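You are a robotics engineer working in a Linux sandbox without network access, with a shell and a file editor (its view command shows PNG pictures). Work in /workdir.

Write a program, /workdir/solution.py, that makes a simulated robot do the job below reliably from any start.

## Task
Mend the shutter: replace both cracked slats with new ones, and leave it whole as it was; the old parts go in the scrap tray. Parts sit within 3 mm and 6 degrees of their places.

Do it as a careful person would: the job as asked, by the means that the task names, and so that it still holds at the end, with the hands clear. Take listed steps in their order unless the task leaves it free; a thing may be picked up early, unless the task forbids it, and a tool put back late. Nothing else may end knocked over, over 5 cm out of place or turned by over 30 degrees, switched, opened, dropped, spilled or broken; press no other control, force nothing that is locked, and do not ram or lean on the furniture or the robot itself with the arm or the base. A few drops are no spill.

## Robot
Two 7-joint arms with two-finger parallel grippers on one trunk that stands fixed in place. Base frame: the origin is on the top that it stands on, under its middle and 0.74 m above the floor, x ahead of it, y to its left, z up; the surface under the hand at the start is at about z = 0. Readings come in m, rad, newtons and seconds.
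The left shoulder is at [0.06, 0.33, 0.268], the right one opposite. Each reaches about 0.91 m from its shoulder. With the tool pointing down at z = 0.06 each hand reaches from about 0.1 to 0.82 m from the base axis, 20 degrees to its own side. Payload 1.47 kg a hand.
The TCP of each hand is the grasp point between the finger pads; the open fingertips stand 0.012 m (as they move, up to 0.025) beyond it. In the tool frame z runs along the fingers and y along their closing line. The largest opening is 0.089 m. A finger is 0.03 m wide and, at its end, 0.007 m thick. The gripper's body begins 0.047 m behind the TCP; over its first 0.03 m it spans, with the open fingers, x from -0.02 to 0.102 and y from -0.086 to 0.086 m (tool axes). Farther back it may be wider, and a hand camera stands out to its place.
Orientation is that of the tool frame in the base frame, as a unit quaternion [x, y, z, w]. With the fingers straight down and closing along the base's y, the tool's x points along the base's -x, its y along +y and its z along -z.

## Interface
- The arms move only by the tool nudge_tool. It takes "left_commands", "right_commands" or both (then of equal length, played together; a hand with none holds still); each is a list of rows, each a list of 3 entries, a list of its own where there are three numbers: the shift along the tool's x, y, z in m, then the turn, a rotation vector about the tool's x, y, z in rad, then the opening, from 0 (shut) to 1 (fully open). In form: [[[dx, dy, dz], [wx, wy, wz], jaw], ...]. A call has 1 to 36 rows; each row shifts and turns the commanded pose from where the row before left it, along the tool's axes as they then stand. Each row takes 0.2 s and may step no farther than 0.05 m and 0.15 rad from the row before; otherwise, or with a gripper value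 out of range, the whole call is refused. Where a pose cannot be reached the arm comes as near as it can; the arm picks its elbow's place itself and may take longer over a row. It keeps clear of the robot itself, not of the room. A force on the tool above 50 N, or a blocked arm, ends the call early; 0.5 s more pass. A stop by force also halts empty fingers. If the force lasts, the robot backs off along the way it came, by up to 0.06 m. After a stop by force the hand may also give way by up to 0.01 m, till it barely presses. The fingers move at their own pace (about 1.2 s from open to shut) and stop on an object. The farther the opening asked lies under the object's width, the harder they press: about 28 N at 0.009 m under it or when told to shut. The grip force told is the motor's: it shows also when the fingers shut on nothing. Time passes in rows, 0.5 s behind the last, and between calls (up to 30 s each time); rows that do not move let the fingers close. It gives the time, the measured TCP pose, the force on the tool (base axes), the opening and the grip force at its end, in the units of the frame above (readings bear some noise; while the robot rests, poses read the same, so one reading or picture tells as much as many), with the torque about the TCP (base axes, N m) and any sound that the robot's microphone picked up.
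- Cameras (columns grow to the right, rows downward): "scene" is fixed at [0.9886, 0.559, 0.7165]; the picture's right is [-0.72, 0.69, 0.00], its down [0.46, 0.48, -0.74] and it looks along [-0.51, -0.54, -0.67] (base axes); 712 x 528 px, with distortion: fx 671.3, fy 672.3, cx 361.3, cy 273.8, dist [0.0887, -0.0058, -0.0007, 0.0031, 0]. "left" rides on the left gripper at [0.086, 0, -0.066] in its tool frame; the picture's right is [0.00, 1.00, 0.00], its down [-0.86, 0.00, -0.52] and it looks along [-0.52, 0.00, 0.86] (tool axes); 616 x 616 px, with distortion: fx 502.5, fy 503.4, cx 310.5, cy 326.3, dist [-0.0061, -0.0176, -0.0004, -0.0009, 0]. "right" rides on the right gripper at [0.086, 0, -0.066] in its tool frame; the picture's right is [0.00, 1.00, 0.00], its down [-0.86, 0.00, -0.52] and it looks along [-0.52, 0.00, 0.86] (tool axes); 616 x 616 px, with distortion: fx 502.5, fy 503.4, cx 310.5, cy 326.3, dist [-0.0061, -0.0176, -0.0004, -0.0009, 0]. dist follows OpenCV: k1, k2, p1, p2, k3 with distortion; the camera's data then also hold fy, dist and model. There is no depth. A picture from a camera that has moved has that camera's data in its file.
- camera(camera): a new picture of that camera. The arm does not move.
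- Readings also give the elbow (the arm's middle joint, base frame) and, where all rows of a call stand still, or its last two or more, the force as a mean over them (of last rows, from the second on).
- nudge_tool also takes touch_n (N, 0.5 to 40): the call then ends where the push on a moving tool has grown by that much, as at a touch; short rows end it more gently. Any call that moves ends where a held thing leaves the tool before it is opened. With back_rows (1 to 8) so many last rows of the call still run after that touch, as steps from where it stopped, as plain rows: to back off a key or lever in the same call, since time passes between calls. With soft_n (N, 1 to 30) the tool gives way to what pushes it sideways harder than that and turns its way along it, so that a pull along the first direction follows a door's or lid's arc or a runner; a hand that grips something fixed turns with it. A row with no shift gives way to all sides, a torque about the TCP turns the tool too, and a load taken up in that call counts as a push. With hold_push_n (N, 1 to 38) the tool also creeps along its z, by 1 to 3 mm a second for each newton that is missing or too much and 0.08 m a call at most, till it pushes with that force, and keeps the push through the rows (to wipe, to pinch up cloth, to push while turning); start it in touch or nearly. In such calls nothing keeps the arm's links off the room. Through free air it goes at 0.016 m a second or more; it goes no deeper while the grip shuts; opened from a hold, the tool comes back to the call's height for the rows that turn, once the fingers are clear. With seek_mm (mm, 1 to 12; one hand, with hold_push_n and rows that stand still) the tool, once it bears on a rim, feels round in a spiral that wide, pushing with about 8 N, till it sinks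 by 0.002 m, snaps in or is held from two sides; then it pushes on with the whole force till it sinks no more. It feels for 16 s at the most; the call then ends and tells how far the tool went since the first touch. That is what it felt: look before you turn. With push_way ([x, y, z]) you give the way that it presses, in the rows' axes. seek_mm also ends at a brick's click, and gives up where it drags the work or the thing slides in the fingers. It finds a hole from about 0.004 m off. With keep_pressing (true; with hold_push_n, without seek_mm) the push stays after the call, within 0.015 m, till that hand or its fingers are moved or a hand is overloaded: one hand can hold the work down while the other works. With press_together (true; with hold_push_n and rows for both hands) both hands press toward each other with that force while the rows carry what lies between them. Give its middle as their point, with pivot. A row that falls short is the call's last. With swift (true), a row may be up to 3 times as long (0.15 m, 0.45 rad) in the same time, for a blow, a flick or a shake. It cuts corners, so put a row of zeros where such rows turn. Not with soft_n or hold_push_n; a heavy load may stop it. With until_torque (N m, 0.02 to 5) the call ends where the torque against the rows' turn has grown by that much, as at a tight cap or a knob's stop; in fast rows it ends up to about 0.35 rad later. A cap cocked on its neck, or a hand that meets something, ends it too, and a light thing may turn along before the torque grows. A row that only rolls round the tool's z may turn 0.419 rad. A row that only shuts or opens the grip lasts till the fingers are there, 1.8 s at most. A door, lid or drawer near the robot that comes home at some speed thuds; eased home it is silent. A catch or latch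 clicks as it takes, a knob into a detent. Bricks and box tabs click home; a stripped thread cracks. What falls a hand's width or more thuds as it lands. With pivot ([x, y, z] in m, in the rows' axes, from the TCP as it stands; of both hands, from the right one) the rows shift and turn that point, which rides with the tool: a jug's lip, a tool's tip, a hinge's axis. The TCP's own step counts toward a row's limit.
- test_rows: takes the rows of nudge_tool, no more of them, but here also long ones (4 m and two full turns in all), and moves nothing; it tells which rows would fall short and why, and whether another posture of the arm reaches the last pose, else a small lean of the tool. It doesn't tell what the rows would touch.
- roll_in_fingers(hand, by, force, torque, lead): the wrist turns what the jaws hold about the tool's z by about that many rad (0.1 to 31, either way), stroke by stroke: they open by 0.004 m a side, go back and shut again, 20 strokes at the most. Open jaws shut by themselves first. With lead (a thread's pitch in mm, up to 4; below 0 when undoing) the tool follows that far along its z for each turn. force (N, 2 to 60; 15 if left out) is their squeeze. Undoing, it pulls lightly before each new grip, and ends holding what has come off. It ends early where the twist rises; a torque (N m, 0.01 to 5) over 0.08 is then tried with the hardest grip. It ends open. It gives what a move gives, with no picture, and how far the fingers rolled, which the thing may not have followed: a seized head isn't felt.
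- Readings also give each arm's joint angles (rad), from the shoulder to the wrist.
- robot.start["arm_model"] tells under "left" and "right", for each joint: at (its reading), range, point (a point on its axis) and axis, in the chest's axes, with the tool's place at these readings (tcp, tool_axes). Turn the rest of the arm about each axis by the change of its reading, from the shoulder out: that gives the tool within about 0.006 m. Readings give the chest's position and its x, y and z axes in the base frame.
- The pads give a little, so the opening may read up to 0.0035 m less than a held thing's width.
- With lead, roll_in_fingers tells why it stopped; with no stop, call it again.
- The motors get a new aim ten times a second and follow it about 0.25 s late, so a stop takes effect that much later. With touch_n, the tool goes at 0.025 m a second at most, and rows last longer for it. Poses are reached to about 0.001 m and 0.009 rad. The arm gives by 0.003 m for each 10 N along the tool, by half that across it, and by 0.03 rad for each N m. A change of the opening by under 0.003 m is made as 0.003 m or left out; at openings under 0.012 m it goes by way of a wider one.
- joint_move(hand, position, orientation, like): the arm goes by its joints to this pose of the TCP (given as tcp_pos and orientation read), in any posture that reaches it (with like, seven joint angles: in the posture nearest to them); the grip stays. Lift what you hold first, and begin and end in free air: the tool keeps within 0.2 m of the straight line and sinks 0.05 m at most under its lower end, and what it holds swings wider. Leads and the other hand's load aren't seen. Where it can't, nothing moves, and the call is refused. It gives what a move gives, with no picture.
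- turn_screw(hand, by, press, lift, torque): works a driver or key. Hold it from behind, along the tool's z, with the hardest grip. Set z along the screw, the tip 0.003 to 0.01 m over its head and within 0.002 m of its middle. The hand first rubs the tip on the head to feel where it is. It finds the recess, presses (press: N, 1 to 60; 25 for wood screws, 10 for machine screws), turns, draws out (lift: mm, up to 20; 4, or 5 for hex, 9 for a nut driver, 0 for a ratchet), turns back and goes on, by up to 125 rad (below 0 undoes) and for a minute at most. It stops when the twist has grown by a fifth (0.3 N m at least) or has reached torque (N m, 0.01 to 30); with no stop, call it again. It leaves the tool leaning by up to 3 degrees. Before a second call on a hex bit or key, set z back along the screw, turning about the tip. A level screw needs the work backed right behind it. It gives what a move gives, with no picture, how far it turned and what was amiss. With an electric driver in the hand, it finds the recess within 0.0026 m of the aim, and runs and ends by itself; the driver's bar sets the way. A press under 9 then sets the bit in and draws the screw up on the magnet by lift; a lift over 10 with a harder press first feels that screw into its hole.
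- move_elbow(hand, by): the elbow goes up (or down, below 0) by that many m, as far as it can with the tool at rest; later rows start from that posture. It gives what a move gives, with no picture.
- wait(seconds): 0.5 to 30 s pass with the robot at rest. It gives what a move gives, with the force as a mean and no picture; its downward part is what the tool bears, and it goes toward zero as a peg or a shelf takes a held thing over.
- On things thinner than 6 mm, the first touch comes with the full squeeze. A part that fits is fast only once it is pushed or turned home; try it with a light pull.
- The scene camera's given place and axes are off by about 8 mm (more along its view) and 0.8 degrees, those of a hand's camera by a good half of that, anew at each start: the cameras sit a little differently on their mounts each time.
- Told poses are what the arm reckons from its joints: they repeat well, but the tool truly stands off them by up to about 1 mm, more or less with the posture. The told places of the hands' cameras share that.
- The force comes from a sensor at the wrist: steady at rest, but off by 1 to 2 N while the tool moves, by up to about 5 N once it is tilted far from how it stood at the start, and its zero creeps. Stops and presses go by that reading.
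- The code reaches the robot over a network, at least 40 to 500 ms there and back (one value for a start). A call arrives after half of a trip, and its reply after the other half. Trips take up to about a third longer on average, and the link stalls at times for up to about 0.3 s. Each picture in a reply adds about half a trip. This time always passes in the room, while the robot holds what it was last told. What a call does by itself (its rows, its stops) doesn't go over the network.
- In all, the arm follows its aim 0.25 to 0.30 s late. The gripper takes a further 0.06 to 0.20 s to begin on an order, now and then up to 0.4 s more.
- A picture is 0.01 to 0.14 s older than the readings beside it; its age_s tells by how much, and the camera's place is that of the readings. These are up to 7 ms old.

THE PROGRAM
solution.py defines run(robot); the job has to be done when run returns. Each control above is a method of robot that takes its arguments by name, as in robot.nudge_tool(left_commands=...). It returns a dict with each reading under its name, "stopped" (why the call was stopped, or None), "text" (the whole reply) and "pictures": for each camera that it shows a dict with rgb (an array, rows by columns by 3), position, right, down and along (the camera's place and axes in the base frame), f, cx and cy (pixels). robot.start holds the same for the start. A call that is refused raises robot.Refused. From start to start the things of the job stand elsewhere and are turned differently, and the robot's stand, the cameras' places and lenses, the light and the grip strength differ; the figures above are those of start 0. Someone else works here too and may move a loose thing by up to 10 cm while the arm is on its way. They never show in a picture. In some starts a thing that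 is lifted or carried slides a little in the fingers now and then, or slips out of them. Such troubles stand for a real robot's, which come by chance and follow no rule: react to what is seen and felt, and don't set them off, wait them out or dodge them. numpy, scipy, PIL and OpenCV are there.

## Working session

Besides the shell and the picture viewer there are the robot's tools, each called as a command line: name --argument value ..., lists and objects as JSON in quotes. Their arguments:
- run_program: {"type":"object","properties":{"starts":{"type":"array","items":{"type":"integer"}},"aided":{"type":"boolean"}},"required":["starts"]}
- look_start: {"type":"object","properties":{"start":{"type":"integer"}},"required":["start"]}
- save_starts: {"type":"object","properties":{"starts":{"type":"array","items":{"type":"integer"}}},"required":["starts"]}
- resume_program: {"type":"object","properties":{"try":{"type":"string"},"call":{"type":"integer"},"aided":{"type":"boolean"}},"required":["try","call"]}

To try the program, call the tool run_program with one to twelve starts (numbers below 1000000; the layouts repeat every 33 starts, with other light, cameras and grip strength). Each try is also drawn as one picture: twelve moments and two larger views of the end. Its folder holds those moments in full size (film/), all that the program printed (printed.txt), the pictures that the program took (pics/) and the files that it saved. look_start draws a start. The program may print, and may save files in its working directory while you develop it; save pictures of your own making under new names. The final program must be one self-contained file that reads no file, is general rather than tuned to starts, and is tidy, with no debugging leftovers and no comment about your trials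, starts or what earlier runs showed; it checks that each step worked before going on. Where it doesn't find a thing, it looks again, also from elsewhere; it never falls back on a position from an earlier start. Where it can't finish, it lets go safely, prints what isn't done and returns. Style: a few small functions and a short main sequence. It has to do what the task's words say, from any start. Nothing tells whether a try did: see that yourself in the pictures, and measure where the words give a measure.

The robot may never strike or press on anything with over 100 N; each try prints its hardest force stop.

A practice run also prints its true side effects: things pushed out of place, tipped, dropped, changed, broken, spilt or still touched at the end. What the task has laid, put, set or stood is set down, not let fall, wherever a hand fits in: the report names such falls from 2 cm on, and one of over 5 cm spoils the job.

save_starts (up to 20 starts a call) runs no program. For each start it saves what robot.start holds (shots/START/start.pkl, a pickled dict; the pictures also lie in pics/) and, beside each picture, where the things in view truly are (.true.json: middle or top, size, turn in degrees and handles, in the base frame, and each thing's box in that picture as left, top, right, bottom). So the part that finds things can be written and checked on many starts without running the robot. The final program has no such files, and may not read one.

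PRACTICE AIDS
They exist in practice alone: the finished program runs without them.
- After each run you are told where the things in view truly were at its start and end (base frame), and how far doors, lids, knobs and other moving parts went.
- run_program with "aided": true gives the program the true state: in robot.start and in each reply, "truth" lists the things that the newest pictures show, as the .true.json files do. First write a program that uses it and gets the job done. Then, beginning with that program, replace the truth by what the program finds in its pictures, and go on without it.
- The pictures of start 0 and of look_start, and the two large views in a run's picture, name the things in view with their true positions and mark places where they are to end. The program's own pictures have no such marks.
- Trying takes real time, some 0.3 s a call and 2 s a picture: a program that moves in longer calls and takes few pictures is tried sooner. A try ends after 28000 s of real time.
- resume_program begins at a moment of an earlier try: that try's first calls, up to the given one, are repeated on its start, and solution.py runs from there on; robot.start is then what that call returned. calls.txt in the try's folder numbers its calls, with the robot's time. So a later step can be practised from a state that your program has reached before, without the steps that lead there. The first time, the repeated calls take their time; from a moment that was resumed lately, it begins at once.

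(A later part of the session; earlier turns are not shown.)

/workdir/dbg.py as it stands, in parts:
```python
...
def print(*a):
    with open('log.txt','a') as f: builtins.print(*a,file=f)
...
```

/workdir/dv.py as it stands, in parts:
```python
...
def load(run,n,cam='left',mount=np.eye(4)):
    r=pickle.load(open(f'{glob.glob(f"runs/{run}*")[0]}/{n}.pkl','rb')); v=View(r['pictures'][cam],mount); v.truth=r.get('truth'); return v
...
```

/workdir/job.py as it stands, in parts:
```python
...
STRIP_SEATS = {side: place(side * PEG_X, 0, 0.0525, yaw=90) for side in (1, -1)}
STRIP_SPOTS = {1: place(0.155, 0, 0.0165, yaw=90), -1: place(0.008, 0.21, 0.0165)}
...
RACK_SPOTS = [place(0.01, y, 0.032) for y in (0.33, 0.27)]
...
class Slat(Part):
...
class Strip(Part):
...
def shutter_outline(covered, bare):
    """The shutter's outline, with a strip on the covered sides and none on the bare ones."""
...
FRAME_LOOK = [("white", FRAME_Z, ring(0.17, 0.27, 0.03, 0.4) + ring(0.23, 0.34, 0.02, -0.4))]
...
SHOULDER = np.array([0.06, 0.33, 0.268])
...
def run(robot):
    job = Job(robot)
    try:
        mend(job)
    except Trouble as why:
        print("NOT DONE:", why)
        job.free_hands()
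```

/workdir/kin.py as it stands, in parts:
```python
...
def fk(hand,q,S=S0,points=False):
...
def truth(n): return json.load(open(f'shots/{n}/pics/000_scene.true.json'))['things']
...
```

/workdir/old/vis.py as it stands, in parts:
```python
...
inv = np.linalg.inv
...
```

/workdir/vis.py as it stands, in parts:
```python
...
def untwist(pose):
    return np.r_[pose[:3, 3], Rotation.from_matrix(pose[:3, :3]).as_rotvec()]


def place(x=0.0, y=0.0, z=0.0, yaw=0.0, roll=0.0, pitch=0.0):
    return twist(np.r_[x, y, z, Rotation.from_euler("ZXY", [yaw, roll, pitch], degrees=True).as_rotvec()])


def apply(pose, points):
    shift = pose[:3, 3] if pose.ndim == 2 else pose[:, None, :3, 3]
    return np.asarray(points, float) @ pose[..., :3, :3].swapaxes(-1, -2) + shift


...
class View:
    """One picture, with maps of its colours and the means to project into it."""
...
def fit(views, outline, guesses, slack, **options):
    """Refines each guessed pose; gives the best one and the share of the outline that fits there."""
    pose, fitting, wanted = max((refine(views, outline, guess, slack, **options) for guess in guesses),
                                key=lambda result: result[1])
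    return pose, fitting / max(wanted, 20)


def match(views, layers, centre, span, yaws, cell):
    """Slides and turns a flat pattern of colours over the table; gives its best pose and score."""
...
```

```bash
cd /workdir && ./ev '017_*' 160; cat > clr.py <<'EOF'
from kin import *
import sys,glob
def seg(a,b,n=25): return np.linspace(a,b,n)
def leaf(n):
    t=[t for t in truth(n%33) if 'leaflet' in t['name']]
    if not t: return None
    P=place(*t[0]['centre'][:2],yaw=t[0]['yaw']-90)
    return apply(P,[(0.0965-0.16*k,y,0.265*k) for k in np.linspace(0,1,20) for y in np.linspace(-0.21,0.21,43)])
def gaps(hand,q,L):
    p=fk(hand,q,points=True); T=fk(hand,q)
    links={'up':seg(p[1],p[2]),'fore':seg(p[3],p[4]),'wrist':seg(p[6],T[:3,3])}
    return {k:norm(v[:,None]-L,axis=2).min() for k,v in links.items()},p
if __name__=='__main__':
  for d in sorted(glob.glob('runs/'+sys.argv[1])):
    n=int(d.split('start')[1]); L=leaf(n); print('==',d)
    if L is None: continue
    for line in open(d+'/joints.txt'):
        k,where,ql,qr=eval(line)
        for hand,q in (('left',ql),('right',qr)):
            g,p=gaps(hand,q,L)
            if min(g.values())<float(sys.argv[2]): print(k,hand[0],where[-40:],{a:round(b*1000) for a,b in g.items() if b<0.09},'q',np.round(q[:4],2),'tcp',fk(hand,q)[:3,3])
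EOF
python clr.py '017_*' 0.066
```

```text
== 017_start2
 70 l fit_slat>fetch_upright>fetch>go p=[0.5113,0.3415,0.1528]
 # plan -1.600 [0. 0. 0.1 0. 0. -0. ] 0.023
in(0.5 -0.1 1.9) in(0.7 -0.5 1.9) # plan -1.600 [0. -0. 1.5 0. -0. 0. ] 0.040
in(0.1 0.3 1.3) # plan -1.600 [0. 0. 1.5 -0. 0. -0. ] 0.040
 # TROUBLE the fingers met something
 TRUE cover strip [0.624,-0.015,0.017] yaw 90.0 tilt 0 [0.01,0.023]
 # scan [0.6228 -0.0131 0.0183] ypr=[90.09 0.48 -0.75] 2.246
 # plan 12
 # TROUBLE the fingers have no room round the part
 TRUE cover strip [0.657,-0.015,0.016] yaw 90.0 tilt 0 [0.01,0.023]
 # scan [0.6559 -0.0137 0.0186] ypr=[90.32 0.14 -0.47] 2.411
190 l t=321 fit_strip>fetch_upright>fetch>pick>drag p=[0.6728,-0.018,0.0587] f=[-0.3,-0.1,0.0] o=0.0 STOP stopped in row 12 (left hand): the arm was blocked (up
 # TROUBLE the fingers have no room round the part
 195 l recover>search>scan>look_at>go p=[0.6205,0.0686,0.1875]
 TRUE cover strip [0.673,-0.016,0.012] yaw 90.0 tilt 35 [0.0,0.025]
 # scan [0.6716 -0.0132 0.0162] ypr=[90.2 33.52 0.06] 1.789
 # plan 3.500 [30. -9.3 -0.5 -24. 0. -0. ] 0.045
201 l t=346 fit_strip>fetch_upright>fetch>pick>go p=[0.6759,0.0561,0.1383] f=[0.0,-0.3,-0.2] o=0.0447 STOP stopped in row 12 (left hand): the arm was blocked (u
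 # TROUBLE the left hand was stopped
 # scan [0.6716 -0.0134 0.0151] ypr=[90.21 33.07 0.08] 1.784
 # plan 3.226 [15. -9.3 -0.5 -24. 0. 0. ] 0.045
211 l t=367 fit_strip>fetch_upright>fetch>pick>go p=[0.6724,0.0392,0.1354] f=[-0.1,-0.3,-0.3] o=0.0456 STOP stopped in row 12 (left hand): the arm was blocked (
 # TROUBLE the left hand was stopped
 215 l recover>search>scan>look_at>go p=[0.6198,0.0683,0.186]
 # scan [0.6691 -0.0171 0.0245] ypr=[89.68 34.56 0.9 ] 1.464
224 l t=393 fit_strip>fetch_upright>fetch>pick>drag p=[0.6879,-0.0196,0.0423] f=[-0.2,0.1,-0.3] o=0.0 STOP stopped in row 10 (left hand): the arm was blocked (u
 # TROUBLE the fingers have no room round the part
 229 l recover>search>scan>look_at>go p=[0.6196,0.0645,0.1873]
 TRUE cover strip [0.682,-0.017,0.007] yaw 90.0 tilt 0 [0.0,0.013]
 # scan [0.6795 -0.0164 0.0173] ypr=[90.31 0.04 0.05] 1.384
 # TROUBLE the fingers missed the part
 TRUE cover strip [0.687,-0.017,0.006] yaw 90.0 tilt 0 [0.0,0.013]
 # scan [0.6841 -0.0128 0.0105] ypr=[90.61 -1.41 0.05] 1.610
 # plan 0.362 [-0. 0. -2.4 -0. -0. 0. ] 0.040
in(-0.3 -0.7 2.7) 270 l t=482 fit_strip>press p=[0.5729,0.0113,0.0841] f=[0.0,0.0,0.0] o=0.0 snap STOP stopped in row 19 (left hand): the force on the tool pass
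 TRUE shutter leaflet [0.211,0.055,0.133] yaw 86.0 tilt 0 [0.0,0.265]
== 017_start22
 69 l fit_slat>fetch_upright>fetch>go p=[0.7136,0.2622,0.1508]
in(0.6 -0.0 1.2) in(1.0 -0.4 1.5) in(-0.3 -0.4 2.1) # plan -1.600 [0. 0. 1.5 -0. 0. 0. ] 0.040
in(-0.1 0.1 1.1) TRUE washing tub [0.594,0.643,0.05] yaw 45.0 tilt 0 [0.0,0.1]
== 017_start27
 TRUE cracked slat [0.297,-0.122,0.023] yaw -135.0 tilt 138 [0.009,0.038]
 # scan [0.2994 -0.1224 0.0237] ypr=[-45.19 47.29 0.28] 1.426
 # plan 12
 # TROUBLE the fingers have no room round the part
 79 l recover>search>scan>look_at>go p=[0.3821,-0.0891,0.1846]
 TRUE cracked slat [0.299,-0.119,0.014] yaw -136.0 tilt 180 [0.01,0.017]
 # scan [0.3016 -0.1211 0.0138] ypr=[-38.25 87.76 -6.79] 1.274
 # plan 12
 # TROUBLE the fingers have no room round the part
 TRUE cracked slat [0.317,-0.105,0.013] yaw -136.0 tilt 180 [0.01,0.017]
 # scan [0.319 -0.1051 0.0137] ypr=[-46.58 85.16 1.32] 1.625
 # TROUBLE the fingers have no room round the part
 TRUE cracked slat [0.309,-0.114,0.013] yaw -136.0 tilt 180 [0.01,0.017]
 # scan [0.3107 -0.1146 0.0132] ypr=[-47.4 86.51 1.94] 1.488
 # plan 12
 # TROUBLE the fingers have no room round the part
 # scan [0.3185 -0.1074 0.0136] ypr=[-49.54 86.24 4.39] 1.601
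 # plan 3.000 [0. 20. 22. 90. -0. 0.] 0.046
 # TROUBLE the scrap tray is not to be seen
 149 l fit_slat>fetch_upright>fetch>go p=[0.7104,0.2658,0.1518]
in(1.0 -0.0 1.5) # plan -1.600 [0. 0. 0.1 0. 0. -0. ] 0.023
in(1.2 0.1 2.4) # plan -1.600 [0. 0. 1.5 -0. -0. 0. ] 0.040
in(0.0 -0.1 1.3) 233 l fit_strip>fetch_upright>fetch>go p=[0.5954,-0.0287,0.1509]
 # plan -1.600 [0. -0. 1.5 0. -0. 0. ] 0.040
236 l t=372 fit_strip>fetch_upright>fetch>pick>go p=[0.5947,-0.0293,0.0833] f=[-0.6,-0.7,0.2] o=0.04 STOP stopped in row 2 (left hand): the arm was blocked (upp
 # TROUBLE the left hand was stopped
 238 l recover>free_hands>let_go>back p=[0.5944,-0.029,0.1149]
 TRUE cover strip [0.422,0.088,0.073] yaw 45.0 tilt 0 [0.066,0.08]
 # scan [0.5673 -0.0571 0.0158] ypr=[44.94 0.95 -0.22] 2.028
 # plan -1.600 [0. 0. 1.5 0. 0. -0. ] 0.040
 246 l fit_strip>fetch_upright>fetch>pick>go p=[0.5969,-0.0303,0.1153]
 249 l fit_strip>fetch_upright>fetch>pick p=[0.5963,-0.0287,0.0343]
in(-0.6 -0.3 8.2) in(0.1 -0.1 8.1) in(-0.2 -0.1 0.8) 286 l t=447 fit_strip>press p=[0.5212,-0.0099,0.0831] f=[-0.7,-0.1,0.1] o=0.0 snap STOP stopped in row 18 (
 TRUE shutter leaflet [0.339,0.306,0.133] yaw 47.0 tilt 0 [0.0,0.265]
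== runs/017_start2
64 l scrap_slat>put_down>go {'up': 50} q [0.85 1.04 0.08 1.07] tcp [ 0.512 -0.318  0.082]
65 l scrap_slat>put_down {'up': 46} q [0.85 1.09 0.11 1.07] tcp [ 0.509 -0.321  0.051]
66 l scrap_slat>put_down>jaws {'up': 46} q [0.85 1.1  0.11 1.06] tcp [ 0.509 -0.322  0.05 ]
67 l scrap_slat>put_down>back {'up': 55} q [0.82 0.97 0.12 1.21] tcp [ 0.509 -0.301  0.079]
68 l scrap_slat>put_down>rise {'up': 63} q [0.83 0.86 0.09 1.2 ] tcp [ 0.507 -0.301  0.148]
101 l scrap_slat>put_down>go {'up': 60} q [0.86 0.9  0.01 1.3 ] tcp [ 0.51  -0.277  0.081]
102 l scrap_slat>put_down {'up': 56} q [0.84 0.96 0.04 1.29] tcp [ 0.511 -0.277  0.051]
103 l scrap_slat>put_down>jaws {'up': 56} q [0.84 0.96 0.04 1.29] tcp [ 0.512 -0.277  0.051]
104 l scrap_slat>put_down>back {'up': 63} q [0.82 0.85 0.05 1.4 ] tcp [ 0.511 -0.257  0.079]
163 l fit_strip>fetch_upright>fetch>pick {'up': 66} q [ 0.64  0.81 -0.26  1.41] tcp [0.638 0.052 0.047]
164 l recover>free_hands>let_go>jaws {'up': 66} q [ 0.64  0.81 -0.26  1.41] tcp [0.639 0.052 0.047]
171 l recover>search>scan>look_at>go {'up': 66} q [ 0.68  0.81 -0.03  0.95] tcp [ 0.621 -0.031  0.202]
174 l t_strip>fetch_upright>fetch>pick>drag>go {'up': 64} q [ 0.67  0.84 -0.18  1.26] tcp [ 0.627 -0.014  0.072]
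175 l fit_strip>fetch_upright>fetch>pick>drag {'up': 62} q [ 0.67  0.87 -0.18  1.29] tcp [ 0.626 -0.013  0.047]
176 l fit_strip>fetch_upright>fetch>pick>drag {'up': 53} q [ 0.62  1.   -0.18  1.05] tcp [ 0.66  -0.014  0.047]
177 l strip>fetch_upright>fetch>pick>drag>rise {'up': 59} q [ 0.61  0.92 -0.18  0.92] tcp [ 0.661 -0.013  0.148]
178 l recover>free_hands>let_go>jaws {'up': 59} q [ 0.61  0.92 -0.18  0.92] tcp [ 0.661 -0.013  0.148]
179 l recover>free_hands>let_go>back {'up': 59} q [ 0.6   0.92 -0.19  0.84] tcp [ 0.661 -0.013  0.177]
180 l recover>free_hands>let_go>rise {'up': 59} q [ 0.6   0.92 -0.18  0.83] tcp [ 0.66  -0.014  0.177]
185 l recover>search>scan>look_at>go {'up': 57} q [0.69 0.94 0.03 0.72] tcp [ 0.621 -0.056  0.202]
187 l t_strip>fetch_upright>fetch>pick>drag>go {'up': 59} q [ 0.57  0.92 -0.1   0.96] tcp [ 0.661 -0.014  0.124]
188 l t_strip>fetch_upright>fetch>pick>drag>go {'up': 55} q [ 0.57  0.98 -0.1   1.01] tcp [ 0.661 -0.013  0.072]
189 l fit_strip>fetch_upright>fetch>pick>drag {'up': 53} q [ 0.57  1.01 -0.1   1.03] tcp [ 0.66  -0.014  0.047]
190 l fit_strip>fetch_upright>fetch>pick>drag {'up': 50} q [ 0.56  1.06 -0.1   0.92] tcp [ 0.673 -0.018  0.058]
191 l strip>fetch_upright>fetch>pick>drag>rise {'up': 53} q [ 0.56  1.01 -0.1   0.74] tcp [ 0.672 -0.018  0.149]
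192 l recover>free_hands>let_go>jaws {'up': 53} q [ 0.56  1.01 -0.1   0.74] tcp [ 0.673 -0.018  0.15 ]
193 l recover>free_hands>let_go>back {'up': 51} q [ 0.55  1.04 -0.1   0.59] tcp [ 0.673 -0.018  0.181]
194 l recover>free_hands>let_go>rise {'up': 51} q [ 0.55  1.04 -0.1   0.59] tcp [ 0.672 -0.018  0.179]
201 l fit_strip>fetch_upright>fetch>pick>go {'up': 58} q [ 0.43  0.99 -0.05  0.79] tcp [0.677 0.056 0.139]
202 l recover>free_hands>let_go>jaws {'up': 58} q [ 0.43  0.99 -0.05  0.78] tcp [0.677 0.056 0.138]
203 l recover>free_hands>let_go>back {'up': 54} q [ 0.42  1.05 -0.05  0.59] tcp [0.68  0.056 0.17 ]
204 l recover>free_hands>let_go>rise {'up': 54} q [ 0.42  1.05 -0.05  0.58] tcp [0.68  0.056 0.17 ]
211 l fit_strip>fetch_upright>fetch>pick>go {'up': 57} q [ 0.44  1.   -0.02  0.78] tcp [0.672 0.038 0.135]
212 l recover>free_hands>let_go>jaws {'up': 57} q [ 0.44  1.   -0.02  0.78] tcp [0.673 0.04  0.135]
213 l recover>free_hands>let_go>back {'up': 53} q [ 0.44  1.05 -0.02  0.59] tcp [0.676 0.04  0.165]
214 l recover>free_hands>let_go>rise {'up': 53} q [ 0.44  1.05 -0.02  0.59] tcp [0.676 0.039 0.167]
221 l t_strip>fetch_upright>fetch>pick>drag>go {'up': 53} q [ 0.52  1.03 -0.    0.76] tcp [ 0.674 -0.017  0.129]
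222 l t_strip>fetch_upright>fetch>pick>drag>go {'up': 52} q [ 0.52  1.05 -0.01  0.87] tcp [ 0.674 -0.017  0.079]
223 l fit_strip>fetch_upright>fetch>pick>drag {'up': 49} q [ 0.52  1.09 -0.01  0.89] tcp [ 0.674 -0.017  0.047]
224 l fit_strip>fetch_upright>fetch>pick>drag {'up': 42} q [ 0.51  1.19 -0.01  0.72] tcp [ 0.688 -0.02   0.043]
225 l strip>fetch_upright>fetch>pick>drag>rise {'up': 40} q [ 0.51  1.21 -0.02  0.41] tcp [ 0.688 -0.018  0.136]
226 l recover>free_hands>let_go>jaws {'up': 41} q [ 0.51  1.2  -0.02  0.43] tcp [ 0.687 -0.018  0.135]
227 l recover>free_hands>let_go>back {'up': 40} q [ 0.51  1.22 -0.02  0.37] tcp [ 0.686 -0.018  0.146]
228 l recover>free_hands>let_go>rise {'up': 42} q [ 0.51  1.18 -0.02  0.43] tcp [ 0.685 -0.017  0.147]
235 l fit_strip>fetch_upright>fetch>pick>go {'up': 61} q [0.44 0.93 0.04 0.97] tcp [0.68  0.024 0.116]
236 l fit_strip>fetch_upright>fetch>pick>go {'up': 58} q [0.44 0.98 0.03 1.03] tcp [0.679 0.024 0.061]
237 l fit_strip>fetch_upright>fetch>pick {'up': 56} q [0.44 1.01 0.03 1.07] tcp [0.679 0.024 0.037]
238 l ch_upright>fetch>pick>close_on>grip>jaws {'up': 56} q [0.44 1.01 0.03 1.06] tcp [0.679 0.024 0.037]
239 l recover>free_hands>let_go>jaws {'up': 56} q [0.44 1.   0.03 1.07] tcp [0.68  0.024 0.038]
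240 l recover>free_hands>let_go>back {'up': 59} q [0.42 0.96 0.06 1.06] tcp [0.679 0.024 0.067]
241 l recover>free_hands>let_go>rise {'up': 64} q [0.43 0.9  0.06 0.94] tcp [0.679 0.025 0.149]
248 l fit_strip>fetch_upright>fetch>pick>go {'up': 64} q [0.4  0.91 0.1  1.03] tcp [0.682 0.027 0.113]
249 l fit_strip>fetch_upright>fetch>pick>go {'up': 61} q [0.4  0.96 0.09 1.1 ] tcp [0.682 0.028 0.058]
250 l fit_strip>fetch_upright>fetch>pick {'up': 57} q [0.41 1.01 0.08 1.08] tcp [0.685 0.028 0.036]
251 l ch_upright>fetch>pick>close_on>grip>jaws {'up': 57} q [0.41 1.01 0.08 1.07] tcp [0.685 0.027 0.035]
252 l fit_strip>fetch_upright>fetch>lift>back {'up': 62} q [0.41 0.93 0.08 1.04] tcp [0.683 0.028 0.094]
== runs/017_start22
== runs/017_start27
152 l fit_slat>fetch_upright>fetch>pick>go {'up': 64} q [-2.56 -0.94  2.38  1.31] tcp [0.711 0.264 0.078]
153 l fit_slat>fetch_upright>fetch>pick {'up': 61} q [-2.58 -0.97  2.43  1.31] tcp [0.711 0.265 0.05 ]
154 l ch_upright>fetch>pick>close_on>grip>jaws {'up': 61} q [-2.58 -0.98  2.43  1.31] tcp [0.711 0.266 0.051]
191 l fit_slat>fetch_upright>fetch>pick {'up': 66} q [-2.37 -0.89  2.33  1.53] tcp [0.669 0.224 0.052]
192 l ch_upright>fetch>pick>close_on>grip>jaws {'up': 66} q [-2.37 -0.89  2.33  1.53] tcp [0.669 0.224 0.052]
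214 l fit_strip>fetch_upright>fetch>pick {'up': 66} q [-2.22 -0.89  2.31  1.62] tcp [0.639 0.169 0.033]
233 l fit_strip>fetch_upright>fetch>go {'up': 61} q [-1.92 -0.98  2.03  1.26] tcp [ 0.595 -0.029  0.151]
235 l fit_strip>fetch_upright>fetch>pick>go {'up': 58} q [-1.9  -1.02  2.05  1.32] tcp [ 0.596 -0.027  0.114]
236 l fit_strip>fetch_upright>fetch>pick>go {'up': 55} q [-1.89 -1.06  2.07  1.35] tcp [ 0.595 -0.029  0.083]
237 l recover>free_hands>let_go>jaws {'up': 56} q [-1.89 -1.06  2.07  1.35] tcp [ 0.595 -0.03   0.086]
238 l recover>free_hands>let_go>back {'up': 58} q [-1.89 -1.02  2.04  1.33] tcp [ 0.595 -0.028  0.115]
239 l recover>free_hands>let_go>rise {'up': 61} q [-1.89 -0.99  2.01  1.28] tcp [ 0.596 -0.028  0.149]
246 l fit_strip>fetch_upright>fetch>pick>go {'up': 55} q [-1.92 -1.05  2.04  1.26] tcp [ 0.597 -0.03   0.115]
247 l fit_strip>fetch_upright>fetch>pick>go {'up': 51} q [-1.92 -1.1   2.1   1.32] tcp [ 0.596 -0.03   0.062]
248 l fit_strip>fetch_upright>fetch>pick>go {'up': 51} q [-1.92 -1.1   2.1   1.32] tcp [ 0.597 -0.029  0.06 ]
249 l fit_strip>fetch_upright>fetch>pick {'up': 47} q [-1.93 -1.14  2.13  1.31] tcp [ 0.596 -0.03   0.034]
250 l ch_upright>fetch>pick>close_on>grip>jaws {'up': 47} q [-1.93 -1.14  2.12  1.32] tcp [ 0.597 -0.029  0.034]
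251 l fit_strip>fetch_upright>fetch>lift>back {'up': 53} q [-1.92 -1.08  2.07  1.28] tcp [ 0.597 -0.03   0.088]
```

```bash
cd /workdir && cat > t8.py <<'EOF'
from clr import *
import job
from job import *
def topik(goal):
    w=goal[:3,3]-0.247*goal[:3,2]-SHOULDER; az=-np.arctan2(w[1],w[0])
    like=np.array([az,0.7,0,1.4,0,1.0,az]); lo,hi=np.array(S0['arm_model']['left']['range']).T
    best=None
    for q7 in (0,1.5,-1.5):
        like[6]=q7
        f=lambda q:np.r_[untwist(inv(goal)@fk('left',q))*[1,1,1,.3,.3,.3]*1000,q[2]*20,(q-like)*0.05]
        r=least_squares(f,like,bounds=(lo,hi),max_nfev=40)
        if best is None or r.cost<best.cost: best=r
        if r.cost<0.05: break
    return best.x
def elev(tool):
    x,y,z=apply(inv(tool),SHOULDER)+(0,0,0.247)
    k=1-0.076/np.hypot(x,y)
    w=apply(tool,(x-x*k,y-y*k,-0.247))-SHOULDER; d=norm(w)
    return np.degrees(np.arcsin(w[2]/d)+np.arccos(np.clip((0.297**2+d*d-0.351**2)/(2*0.297*d),-1,1)))
if __name__=='__main__':
  seen={}
  for n in range(33):
    L=leaf(n)
    if L is None: continue
    fr=[t for t in truth(n) if t['name']=='shutter frame'][0]
    sh=place(*fr['centre'][:2],yaw=fr['yaw']-90)@place(0.002); tr=sh@place(0.01,-0.31)
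    lean=lambda y,x=0: tr@place(x,y,0.0175,roll=-90)@place(0,0.0015,-0.018,roll=55)@place(z=0.018)
    P={'far':lean(-0.021)@Slat.grasp,'far2':lean(-0.021,-0.01)@place(-0.02,0,0.022,roll=180),'far3':lean(-0.021,-0.01)@place(0,0,0.022,pitch=-20)@place(roll=180),
       'strip':sh@STRIP_SPOTS[1]@Strip.grasp,'strip2':sh@place(0,0.06)@STRIP_SPOTS[1]@Strip.grasp,'rack':sh@RACK_SPOTS[0]@Slat.grasp,'pull':sh@STRIP_SEATS[1]@Strip.grasp}
    key=tuple(np.round(fr['centre'][:2],2))
    if key not in seen:
        seen[key]={k:topik(p) for k,p in P.items()}
        print('  ',key,{k:(round(seen[key][k][1],2),round(elev(p))) for k,p in P.items()})
    print(n,key,{k:round(gaps('left',q,L)[0]['up']*1000) for k,q in seen[key].items()})
EOF
python t8.py | sed 's/np.float64//g'; ./lg '017_start2' 'fit_strip>press|pressed' 200
```

```text
   ((0.48), (0.06)) {'far': ((0.94), 26), 'far2': ((0.84), 32), 'far3': ((0.85), 32), 'strip': ((0.74), 37), 'strip2': ((0.68), 41), 'rack': ((0.25), 65), 'pull': ((0.5), 51)}
0 ((0.48), (0.06)) {'far': 70, 'far2': 79, 'far3': 79, 'strip': 93, 'strip2': 98, 'rack': 114, 'pull': 104}
   ((0.48), (0.01)) {'far': ((1.1), 17), 'far2': ((0.97), 24), 'far3': ((0.96), 25), 'strip': ((0.81), 33), 'strip2': ((0.73), 38), 'rack': ((0.24), 66), 'pull': ((0.56), 48)}
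1 ((0.48), (0.01)) {'far': 72, 'far2': 83, 'far3': 84, 'strip': 117, 'strip2': 124, 'rack': 139, 'pull': 127}
2 ((0.48), (0.01)) {'far': 46, 'far2': 57, 'far3': 58, 'strip': 68, 'strip2': 74, 'rack': 91, 'pull': 80}
3 ((0.48), (0.01)) {'far': 63, 'far2': 77, 'far3': 79, 'strip': 91, 'strip2': 99, 'rack': 123, 'pull': 108}
4 ((0.48), (0.01)) {'far': 63, 'far2': 79, 'far3': 80, 'strip': 101, 'strip2': 109, 'rack': 132, 'pull': 117}
5 ((0.48), (0.06)) {'far': 70, 'far2': 80, 'far3': 80, 'strip': 87, 'strip2': 93, 'rack': 111, 'pull': 100}
6 ((0.48), (0.06)) {'far': 107, 'far2': 121, 'far3': 120, 'strip': 147, 'strip2': 155, 'rack': 177, 'pull': 163}
7 ((0.48), (0.06)) {'far': 79, 'far2': 90, 'far3': 92, 'strip': 92, 'strip2': 98, 'rack': 119, 'pull': 108}
8 ((0.48), (0.06)) {'far': 116, 'far2': 130, 'far3': 127, 'strip': 160, 'strip2': 168, 'rack': 189, 'pull': 175}
   ((0.45), (0.06)) {'far': ((0.51), 50), 'far2': ((0.39), 56), 'far3': ((0.37), 56), 'strip': ((0.81), 33), 'strip2': ((0.86), 30), 'rack': ((0.82), 33), 'pull': ((0.54), 49)}
9 ((0.45), (0.06)) {'far': 115, 'far2': 121, 'far3': 123, 'strip': 91, 'strip2': 87, 'rack': 98, 'pull': 112}
   ((0.48), (0.16)) {'far': ((0.72), 38), 'far2': ((0.63), 43), 'far3': ((0.69), 42), 'strip': ((0.65), 42), 'strip2': ((0.62), 44), 'rack': ((0.31), 62), 'pull': ((0.4), 57)}
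10 ((0.48), (0.16)) {'far': 90, 'far2': 97, 'far3': 92, 'strip': 97, 'strip2': 101, 'rack': 115, 'pull': 109}
12 ((0.48), (0.06)) {'far': 58, 'far2': 66, 'far3': 64, 'strip': 80, 'strip2': 84, 'rack': 94, 'pull': 87}
13 ((0.48), (0.06)) {'far': 67, 'far2': 77, 'far3': 77, 'strip': 87, 'strip2': 92, 'rack': 108, 'pull': 99}
14 ((0.48), (0.06)) {'far': 123, 'far2': 129, 'far3': 123, 'strip': 162, 'strip2': 167, 'rack': 176, 'pull': 168}
   ((0.38), (0.06)) {'far': ((0.44), 54), 'far2': ((0.33), 59), 'far3': ((0.33), 58), 'strip': ((0.63), 44), 'strip2': ((0.66), 42), 'rack': ((0.59), 46), 'pull': ((0.37), 58)}
15 ((0.38), (0.06)) {'far': 92, 'far2': 96, 'far3': 96, 'strip': 82, 'strip2': 81, 'rack': 89, 'pull': 93}
16 ((0.48), (0.06)) {'far': 59, 'far2': 67, 'far3': 68, 'strip': 71, 'strip2': 76, 'rack': 91, 'pull': 83}
   ((0.46), (0.05)) {'far': ((0.51), 49), 'far2': ((0.4), 56), 'far3': ((0.37), 56), 'strip': ((0.81), 33), 'strip2': ((0.86), 30), 'rack': ((0.82), 32), 'pull': ((0.54), 49)}
17 ((0.46), (0.05)) {'far': 119, 'far2': 123, 'far3': 125, 'strip': 92, 'strip2': 86, 'rack': 93, 'pull': 111}
18 ((0.48), (0.06)) {'far': 72, 'far2': 82, 'far3': 83, 'strip': 89, 'strip2': 95, 'rack': 114, 'pull': 103}
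19 ((0.48), (0.06)) {'far': 74, 'far2': 84, 'far3': 85, 'strip': 96, 'strip2': 102, 'rack': 120, 'pull': 110}
   ((0.48), (0.11)) {'far': ((0.82), 32), 'far2': ((0.73), 38), 'far3': ((0.76), 37), 'strip': ((0.69), 40), 'strip2': ((0.65), 43), 'rack': ((0.28), 64), 'pull': ((0.44), 54)}
20 ((0.48), (0.11)) {'far': 102, 'far2': 111, 'far3': 108, 'strip': 126, 'strip2': 131, 'rack': 146, 'pull': 137}
22 ((0.45), (0.06)) {'far': 107, 'far2': 113, 'far3': 114, 'strip': 85, 'strip2': 81, 'rack': 91, 'pull': 104}
23 ((0.48), (0.06)) {'far': 80, 'far2': 90, 'far3': 93, 'strip': 93, 'strip2': 98, 'rack': 120, 'pull': 109}
24 ((0.48), (0.06)) {'far': 82, 'far2': 94, 'far3': 93, 'strip': 111, 'strip2': 117, 'rack': 136, 'pull': 124}
25 ((0.48), (0.01)) {'far': 76, 'far2': 83, 'far3': 82, 'strip': 114, 'strip2': 119, 'rack': 128, 'pull': 120}
26 ((0.45), (0.06)) {'far': 99, 'far2': 104, 'far3': 106, 'strip': 80, 'strip2': 76, 'rack': 88, 'pull': 97}
27 ((0.45), (0.06)) {'far': 90, 'far2': 95, 'far3': 96, 'strip': 73, 'strip2': 71, 'rack': 82, 'pull': 89}
28 ((0.48), (0.01)) {'far': 67, 'far2': 79, 'far3': 79, 'strip': 110, 'strip2': 117, 'rack': 133, 'pull': 121}
29 ((0.48), (0.01)) {'far': 67, 'far2': 80, 'far3': 81, 'strip': 110, 'strip2': 118, 'rack': 136, 'pull': 123}
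   ((0.43), (0.01)) {'far': ((0.97), 24), 'far2': ((0.88), 29), 'far3': ((0.89), 29), 'strip': ((0.67), 41), 'strip2': ((0.59), 46), 'rack': ((0.11), 73), 'pull': ((0.44), 55)}
30 ((0.43), (0.01)) {'far': 63, 'far2': 71, 'far3': 70, 'strip': 92, 'strip2': 96, 'rack': 107, 'pull': 100}
31 ((0.48), (0.06)) {'far': 73, 'far2': 83, 'far3': 85, 'strip': 87, 'strip2': 92, 'rack': 112, 'pull': 101}
   ((0.43), (0.06)) {'far': ((0.84), 32), 'far2': ((0.75), 36), 'far3': ((0.77), 36), 'strip': ((0.6), 45), 'strip2': ((0.55), 49), 'rack': ((0.12), 73), 'pull': ((0.37), 59)}
32 ((0.43), (0.06)) {'far': 93, 'far2': 99, 'far3': 97, 'strip': 121, 'strip2': 125, 'rack': 132, 'pull': 128}
== 017_start2
 # pressed -2.812 poppop
 # pressed -2.489 poppop
145 l t=231 fit_strip>press>back p=[0.3958,0.0505,0.1102] f=[-0.3,0.0,0.0] o=0.0369 
146 l t=233 fit_strip>press>jaws p=[0.3959,0.0503,0.1102] f=[-0.2,0.1,0.0] o=0.0 
147 l t=234 fit_strip>press>go p=[0.3955,0.0113,0.0998] f=[-0.1,0.1,0.2] o=0.0 
148 l t=236 fit_strip>press p=[0.3956,0.0121,0.085] f=[-0.1,-0.2,0.9] o=0.0 STOP TOUCH
149 l t=240 fit_strip>press p=[0.3965,0.0114,0.0848] f=[-0.7,0.5,1.9] o=0.0 STOP TOUCH
 # pressed -0.301 
150 l t=241 fit_strip>press>back p=[0.3957,0.0121,0.145] f=[-0.3,-0.1,0.0] o=0.0 
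151 l t=242 fit_strip>press>back p=[0.3956,0.0117,0.1793] f=[-0.2,-0.1,0.1] o=0.0 
152 l t=243 fit_strip>press>jaws p=[0.3958,0.0118,0.1792] f=[-0.1,0.0,0.1] o=0.0 
153 l t=244 fit_strip>press>go p=[0.396,0.0112,0.0993] f=[-0.4,0.3,0.1] o=0.0 
154 l t=247 fit_strip>press p=[0.3962,0.0103,0.0851] f=[-0.4,0.0,0.8] o=0.0 STOP TOUCH
155 l t=251 fit_strip>press p=[0.3963,0.0101,0.0836] f=[-0.5,0.0,1.6] o=0.0 snap STOP TOUCH
 # pressed -1.503 snap
156 l t=253 fit_strip>press>back p=[0.3961,0.0112,0.1437] f=[-0.4,0.0,0.1] o=0.0 
260 l t=461 fit_strip>press>back p=[0.5729,0.0542,0.1184] f=[0.0,-0.2,-0.5] o=0.0369 
261 l t=462 fit_strip>press>jaws p=[0.5728,0.0543,0.1182] f=[-0.2,0.0,-0.1] o=0.0 
262 l t=464 fit_strip>press>go p=[0.5726,0.0111,0.0986] f=[-0.3,-0.2,0.0] o=0.0 
263 l t=466 fit_strip>press p=[0.5729,0.0107,0.0851] f=[0.1,0.0,0.4] o=0.0 STOP TOUCH
264 l t=470 fit_strip>press p=[0.5731,0.0103,0.0851] f=[-0.8,0.4,1.6] o=0.0 STOP TOUCH
 # pressed -0.014 
265 l t=472 fit_strip>press>back p=[0.5727,0.0115,0.1442] f=[-0.2,0.3,0.1] o=0.0 
266 l t=473 fit_strip>press>back p=[0.5732,0.0116,0.1797] f=[0.0,-0.1,-0.2] o=0.0 
267 l t=474 fit_strip>press>jaws p=[0.5732,0.0116,0.1793] f=[0.0,-0.1,-0.1] o=0.0 
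268 l t=475 fit_strip>press>go p=[0.573,0.0106,0.1002] f=[-0.2,-0.5,0.6] o=0.0 
269 l t=478 fit_strip>press p=[0.5725,0.0115,0.0851] f=[-0.5,0.0,0.6] o=0.0 STOP TOUCH
270 l t=482 fit_strip>press p=[0.5729,0.0113,0.0841] f=[0.0,0.0,0.0] o=0.0 snap STOP stopped in row 19 (left hand): the force on the tool passed its limit at 50 N (the readings are from after the stop
 # pressed -1.014 snap
271 l t=484 fit_strip>press>back p=[0.5727,0.011,0.1446] f=[-0.1,0.0,-0.3] o=0.0 
```

```bash
cd /workdir && grep -n -B3 -A3 "TRUE scrap tray" runs/017_start27/log.txt | sed 's/, /,/g; s/  */ /g' | cut -c1-150 | head -50; sed -n '/^15[6-9] /,/^165 /p' runs/017_start2/log.txt | sed 's/, /,/g; s/  */ /g' | cut -c1-150; grep -h -c "" /dev/null; for d in runs/01[1-7]*; do grep "# pressed" $d/log.txt | tail -4 | awk '{printf "%s%s ", $3, ($4 ~ /snap/ ? "S" : "")} END {print ""}'; done
```

```text
97- 73 l t=127 scrap_slat>fetch>pick>drag p=[0.2967,-0.1254,0.0514] f=[0.0,0.0,-0.1] o=0.0 STOP TOUCH
98- TRUE cracked slat [0.299,-0.119,0.014] yaw -136.0 tilt 180 [0.01,0.017]
99- 74 l t=131 scrap_slat>fetch>pick>drag p=[0.2747,-0.1486,0.0346] f=[1.3,3.1,5.5] o=0.0 
100: TRUE scrap tray [0.22,-0.198,0.023] yaw 44.0 tilt 0 [0.01,0.035]
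101- 75 l t=133 scrap_slat>fetch>pick>drag>rise p=[0.2728,-0.149,0.148] f=[-0.4,0.1,-0.4] o=0.0 
102- # TROUBLE the fingers have no room round the part
103- 76 l t=134 recover>free_hands>let_go>jaws p=[0.2725,-0.1493,0.1482] f=[-0.2,0.0,0.1] o=0.0118 
--
197-144 l t=242 scrap_slat>put_down p=[0.2173,-0.23,0.0403] f=[0.0,-0.2,0.7] o=0.0359 STOP TOUCH
198- TRUE cracked slat [0.201,-0.215,0.018] yaw -136.0 tilt 179 [0.014,0.022]
199-145 l t=243 scrap_slat>put_down>jaws p=[0.2172,-0.2299,0.0402] f=[-0.1,0.1,0.0] o=0.0407 
200: TRUE scrap tray [0.218,-0.2,0.023] yaw 44.0 tilt 0 [0.01,0.035]
201-146 l t=244 scrap_slat>put_down>back p=[0.2181,-0.2296,0.0757] f=[-0.2,-0.3,0.1] o=0.0407 
202- TRUE cracked slat [0.199,-0.217,0.018] yaw -136.0 tilt 180 [0.014,0.021]
203-147 l t=245 scrap_slat>put_down>rise p=[0.2194,-0.2293,0.1497] f=[-0.1,0.0,0.0] o=0.0407 
156 l t=253 fit_strip>press>back p=[0.3961,0.0112,0.1437] f=[-0.4,0.0,0.1] o=0.0 
157 l t=255 fit_strip>fetch_upright>fetch>go p=[0.6387,0.0513,0.1495] f=[-0.1,0.1,0.2] o=0.0399 
158 PIC left fit_strip>fetch_upright>fetch>sight_lying>look
 # lying [0.6389 0.0117 0.0182] ypr=[90.37 0.02 -0.12] 1.000
 # plan -1.600 [ 0. 0. 1.5 -0. 0. -0. ] 0.040
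159 l t=257 fit_strip>fetch_upright>fetch>pick>go p=[0.6386,0.051,0.1175] f=[-0.4,0.0,0.2] o=0.0399 
160 l t=258 fit_strip>fetch_upright>fetch>pick>go p=[0.6394,0.0517,0.063] f=[-0.2,-0.1,-0.1] o=0.0399 
 TRUE cover strip [0.624,-0.015,0.017] yaw 90.0 tilt 0 [0.01,0.023]
161 l t=260 fit_strip>fetch_upright>fetch>pick>go p=[0.638,0.0518,0.0611] f=[-0.2,-0.1,0.2] o=0.0399 
162 l t=261 fit_strip>fetch_upright>fetch>pick>go p=[0.6389,0.0522,0.0633] f=[-0.1,0.1,0.3] o=0.0399 
163 l t=263 fit_strip>fetch_upright>fetch>pick p=[0.6382,0.0515,0.0477] f=[-0.7,0.1,0.9] o=0.0399 STOP TOUCH
 # TROUBLE the fingers met something
164 l t=264 recover>free_hands>let_go>jaws p=[0.6391,0.0518,0.0476] f=[1.9,-0.3,-0.7] o=0.0516 
165 l t=265 recover>free_hands>let_go>back p=[0.6384,0.0517,0.077] f=[-0.5,0.0,0.0] o=0.0519 
0













-2.734 -2.891 
0.146 0.433 1.273 1.457 
-0.853 -0.224 0.759 1.000 
-0.128 -1.330S 0.040 -1.356S 
-1.020 

3.782 2.684S 3.526 2.328S 

-1.424 0.593S 1.342 -0.058S 
0.922 -0.278S 1.657 0.258S 
-1.282 0.264S 1.566 -0.033S 
-1.604 -0.265S 0.951 -0.148S 
0.586 -0.414S 0.631 -0.368S 

-0.301 -1.503S -0.014 -1.014S 
1.059 3.362S 3.282 2.182S 
1.043 2.833S 3.253 1.653S 
```

```bash
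cd /workdir && for d in runs/016* runs/017*; do echo $(basename $d) $(grep "# pressed" $d/log.txt | awk '{printf "%.1f%s ", $3, ($4 ~ /snap/ ? "S" : "")}') "|" $(grep -E "# (shutter|survey)" $d/log.txt | sed 's/\[ /[/; s/\]/ /' | awk '{printf "%.1f ", $5*1000}'); done; sed -n '/slot_in>line_up>go/,/press>back/p' runs/017_start22/log.txt | head -24 | sed 's/, /,/g; s/  */ /g' | cut -c1-150
```

```text
016_start10 -1.9 -1.4 0.6S 1.3 -0.1S | 0.1 -0.4 -0.1 0.2 0.4 0.1 0.3 0.1 -0.1
016_start12 -1.3 -0.8 0.9 -0.3S 1.7 0.3S | 0.2 0.0 0.1 0.3 0.3 0.3 0.4 0.8 -0.1
016_start15 -1.4 -1.3 0.3S 1.6 -0.0S | 0.1 0.0 0.5 0.2 0.4 0.4 0.3 0.3 0.4 0.3 0.1
016_start4 -2.0 -1.6 -0.3S 1.0 -0.1S | 0.2 0.0 0.0 0.1 0.2 0.0 -0.0 0.4 0.0
016_start6 -2.2 -1.5 0.6 -0.4S 0.6 -0.4S | 0.3 0.1 -0.0 0.2 0.1 0.2 -0.0 0.3 0.4 0.6
016_start7 | -1.5 -2.1 -2.0
017_start2 -2.8 -2.5 -0.3 -1.5S -0.0 -1.0S | 1.5 1.3 1.1 0.9 1.1 0.8 0.9 1.3 2.0
017_start22 1.4 1.1 3.4S 3.3 2.2S | -1.2 -1.8 -1.5 -1.6 -1.5 -1.6 -1.5 -2.2 -1.4
017_start27 0.7 1.0 2.8S 3.3 1.7S | -1.7 -2.2 -1.4 -1.9 -2.2 -2.3 -2.4 -2.1 -2.1 -2.0 -2.0
 77 l t=124 fit_slat>slot_in>line_up>go p=[0.4853,0.0623,0.095] f=[-0.1,0.6,-0.4] o=0.0069 
 TRUE shutter slat [0.465,0.067,0.08] yaw 44.0 tilt 55 [0.063,0.097]
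 78 PIC left fit_slat>slot_in>line_up>look
 # shutter [ 0.4575 0.0519 -0.0015] ypr=[-45.17 -0.16 -0. ] 1.000
 # held [ 5.29 0.17 2.51 -0.14 0.43 -0.33] 1.000
 79 l t=126 fit_slat>slot_in>go p=[0.4829,0.0541,0.0855] f=[0.0,-0.1,-0.3] o=0.0069 
 TRUE shutter slat [0.462,0.06,0.071] yaw 38.0 tilt 55 [0.05,0.093]
 80 l t=128 fit_slat>slot_in p=[0.476,0.0488,0.0736] f=[0.1,0.0,-0.3] o=0.0069 
 TRUE shutter slat [0.456,0.055,0.059] yaw 39.0 tilt 55 [0.038,0.081]
 81 l t=129 fit_slat>slot_in p=[0.4792,0.047,0.0729] f=[-2.4,2.9,1.4] o=0.0069 
 TRUE shutter slat [0.459,0.053,0.059] yaw 38.0 tilt 55 [0.037,0.081]
 82 l t=130 fit_slat>slot_in p=[0.4738,0.044,0.0652] f=[-0.8,1.7,-0.7] o=0.0069 
 TRUE shutter slat [0.454,0.048,0.05] yaw 46.0 tilt 55 [0.033,0.067]
 83 l t=133 fit_slat>slot_in>sink p=[0.4623,0.0345,0.0447] f=[0.8,-0.1,-0.3] o=0.0069 STOP TOUCH
 TRUE shutter slat [0.442,0.039,0.03] yaw 45.0 tilt 55 [0.013,0.046]
 # in [ 0.5554 -0.0356 1.2327 1.9498 1.3662 -2.1791]
 84 l t=134 fit_slat>slot_in>sink>jaws p=[0.4621,0.0344,0.0447] f=[-0.4,-0.5,0.4] o=0.0201 
 85 l t=136 fit_slat>press>back p=[0.4766,0.0485,0.0721] f=[0.0,-0.1,-0.3] o=0.0201 
113 l t=178 fit_slat>slot_in>line_up>go p=[0.5132,0.0908,0.0935] f=[0.0,-0.1,-0.3] o=0.0069 
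 TRUE shutter slat [0.49,0.098,0.078] yaw 45.0 tilt 55 [0.061,0.095]
114 PIC left fit_slat>slot_in>line_up>look
 # shutter [ 0.4584 0.0524 -0.0015] ypr=[-45.13 -0.04 0. ] 0.983
 # held [ 0.16 0.58 2.03 0.1 0.15 -0.27] 1.000
115 l t=180 fit_slat>slot_in>go p=[0.5139,0.0791,0.0866] f=[0.0,0.1,-0.4] o=0.0069 
```

```bash
cd /workdir && cat > t9.py <<'EOF'
from dv import *
import job, sys
from job import *
from kin import truth
cv2.setNumThreads(1)
def one(run):
    n=int(run.split('start')[1]); fr=[t for t in truth(n%33) if t['name']=='shutter frame'][0]
    ps=[pickle.load(open(f,'rb'))['pictures']['left'] for f in sorted(glob.glob(run+'/p*.pkl'))[:4]]
    T=place(*fr['centre'][:2],yaw=fr['yaw']-90)@place(0.002)
    out=run[5:]
    for sl in ((0.01,0.01,0.001,0.001,0.001,0.03),(0.01,0.01,0.00002,0.0001,0.0001,0.03)):
        views=[View(p) for p in ps]
        pose,_=match(views,FRAME_LOOK,T,0.02,range(-2,3),0.002)
        pose,q=fit(views,shutter_outline((1,-1),()),[pose],sl,reaches=(20,10,5,3,3),mount_slack=(0.005,)*3+(0.01,)*3)
        out+=f" | {np.round(untwist(inv(T)@pose)[:3]*1000,1)} q={q:.2f} m={np.round(untwist(views[0].mount)[:3]*1000,1)}"
    return out
from multiprocessing import Pool
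with Pool(2) as p:
    for r in p.imap(one,sorted(glob.glob('runs/01[67]*')+glob.glob('runs/011_start[358]')+glob.glob('runs/011_start11')+glob.glob('runs/009_start9'))): print(r)
EOF
OMP_NUM_THREADS=1 python t9.py
```

```text
009_start9 | [ 1.7 -0.2  0.1] q=1.00 m=[-1.8  2.3  4.9] | [ 1.7 -0.1  0. ] q=1.00 m=[-1.8  2.2  5. ]
011_start11 | [ 0.6  0.2 -1.7] q=0.92 m=[-2.6 -2.4  1.1] | [ 0.6  0.2 -0. ] q=0.92 m=[-2.5 -1.2 -0.5]
011_start3 | [-1.2 -0.  -0.5] q=1.00 m=[ 1.8 -0.5  3.2] | [-1.2 -0.  -0. ] q=1.00 m=[ 2.3 -0.3  2.8]
011_start5 | [ 0.9 -0.3 -0.5] q=0.98 m=[ 2.9 -0.4 -3.9] | [ 0.9 -0.2 -0. ] q=0.99 m=[ 3.4 -0.2 -4.3]
011_start8 | [ 0.1 -0.  -0.2] q=0.99 m=[  4.7  -2.6 -10.9] | [ 0.1 -0.  -0. ] q=0.99 m=[  5.   -2.5 -11.1]
016_start10 | [-1.1  0.4  0.1] q=0.98 m=[-1.2 -5.7 -5.7] | [-1.1  0.4  0. ] q=0.98 m=[-1.5 -5.7 -5.6]
016_start12 | [1.5 0.3 0.2] q=1.00 m=[ 2.2 -0.1 -8.1] | [1.5 0.3 0. ] q=1.00 m=[ 2.1 -0.1 -7.9]
016_start15 | [ 0.1 -0.   0.1] q=1.00 m=[7.5 0.7 4. ] | [ 0.1 -0.   0. ] q=1.00 m=[7.5 0.6 4.1]
016_start4 | [-0.1  0.8  0.2] q=1.00 m=[-0.6 -4.8 -3.8] | [-0.1  0.7  0. ] q=1.00 m=[-0.8 -4.8 -3.6]
016_start6 | [-0.4  1.3  0.3] q=1.00 m=[0.1 0.2 0.2] | [-0.4  1.2  0. ] q=1.00 m=[-0.4  0.1  0.5]
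016_start7 | [ 1.1  0.2 -1.5] q=0.99 m=[-3.3 -1.7 -0.1] | [ 1.1  0.2 -0. ] q=0.94 m=[-2.8 -1.3 -1.4]
017_start2 | [-0.9  1.8  1.5] q=1.00 m=[2.5 4.4 4.9] | [-0.8  1.7  0. ] q=0.95 m=[1.4 3.8 6.2]
017_start22 | [ 2.1  0.5 -1.2] q=1.00 m=[-0.8 -3.6 11.5] | [ 2.1  0.4 -0. ] q=0.96 m=[-0.2 -2.7 10.4]
017_start27 | [ 2.1  0.7 -1.7] q=1.00 m=[ 0.6  2.7 -1.9] | [ 2.1  0.8 -0. ] q=0.95 m=[ 1.4  3.3 -3.4]
```

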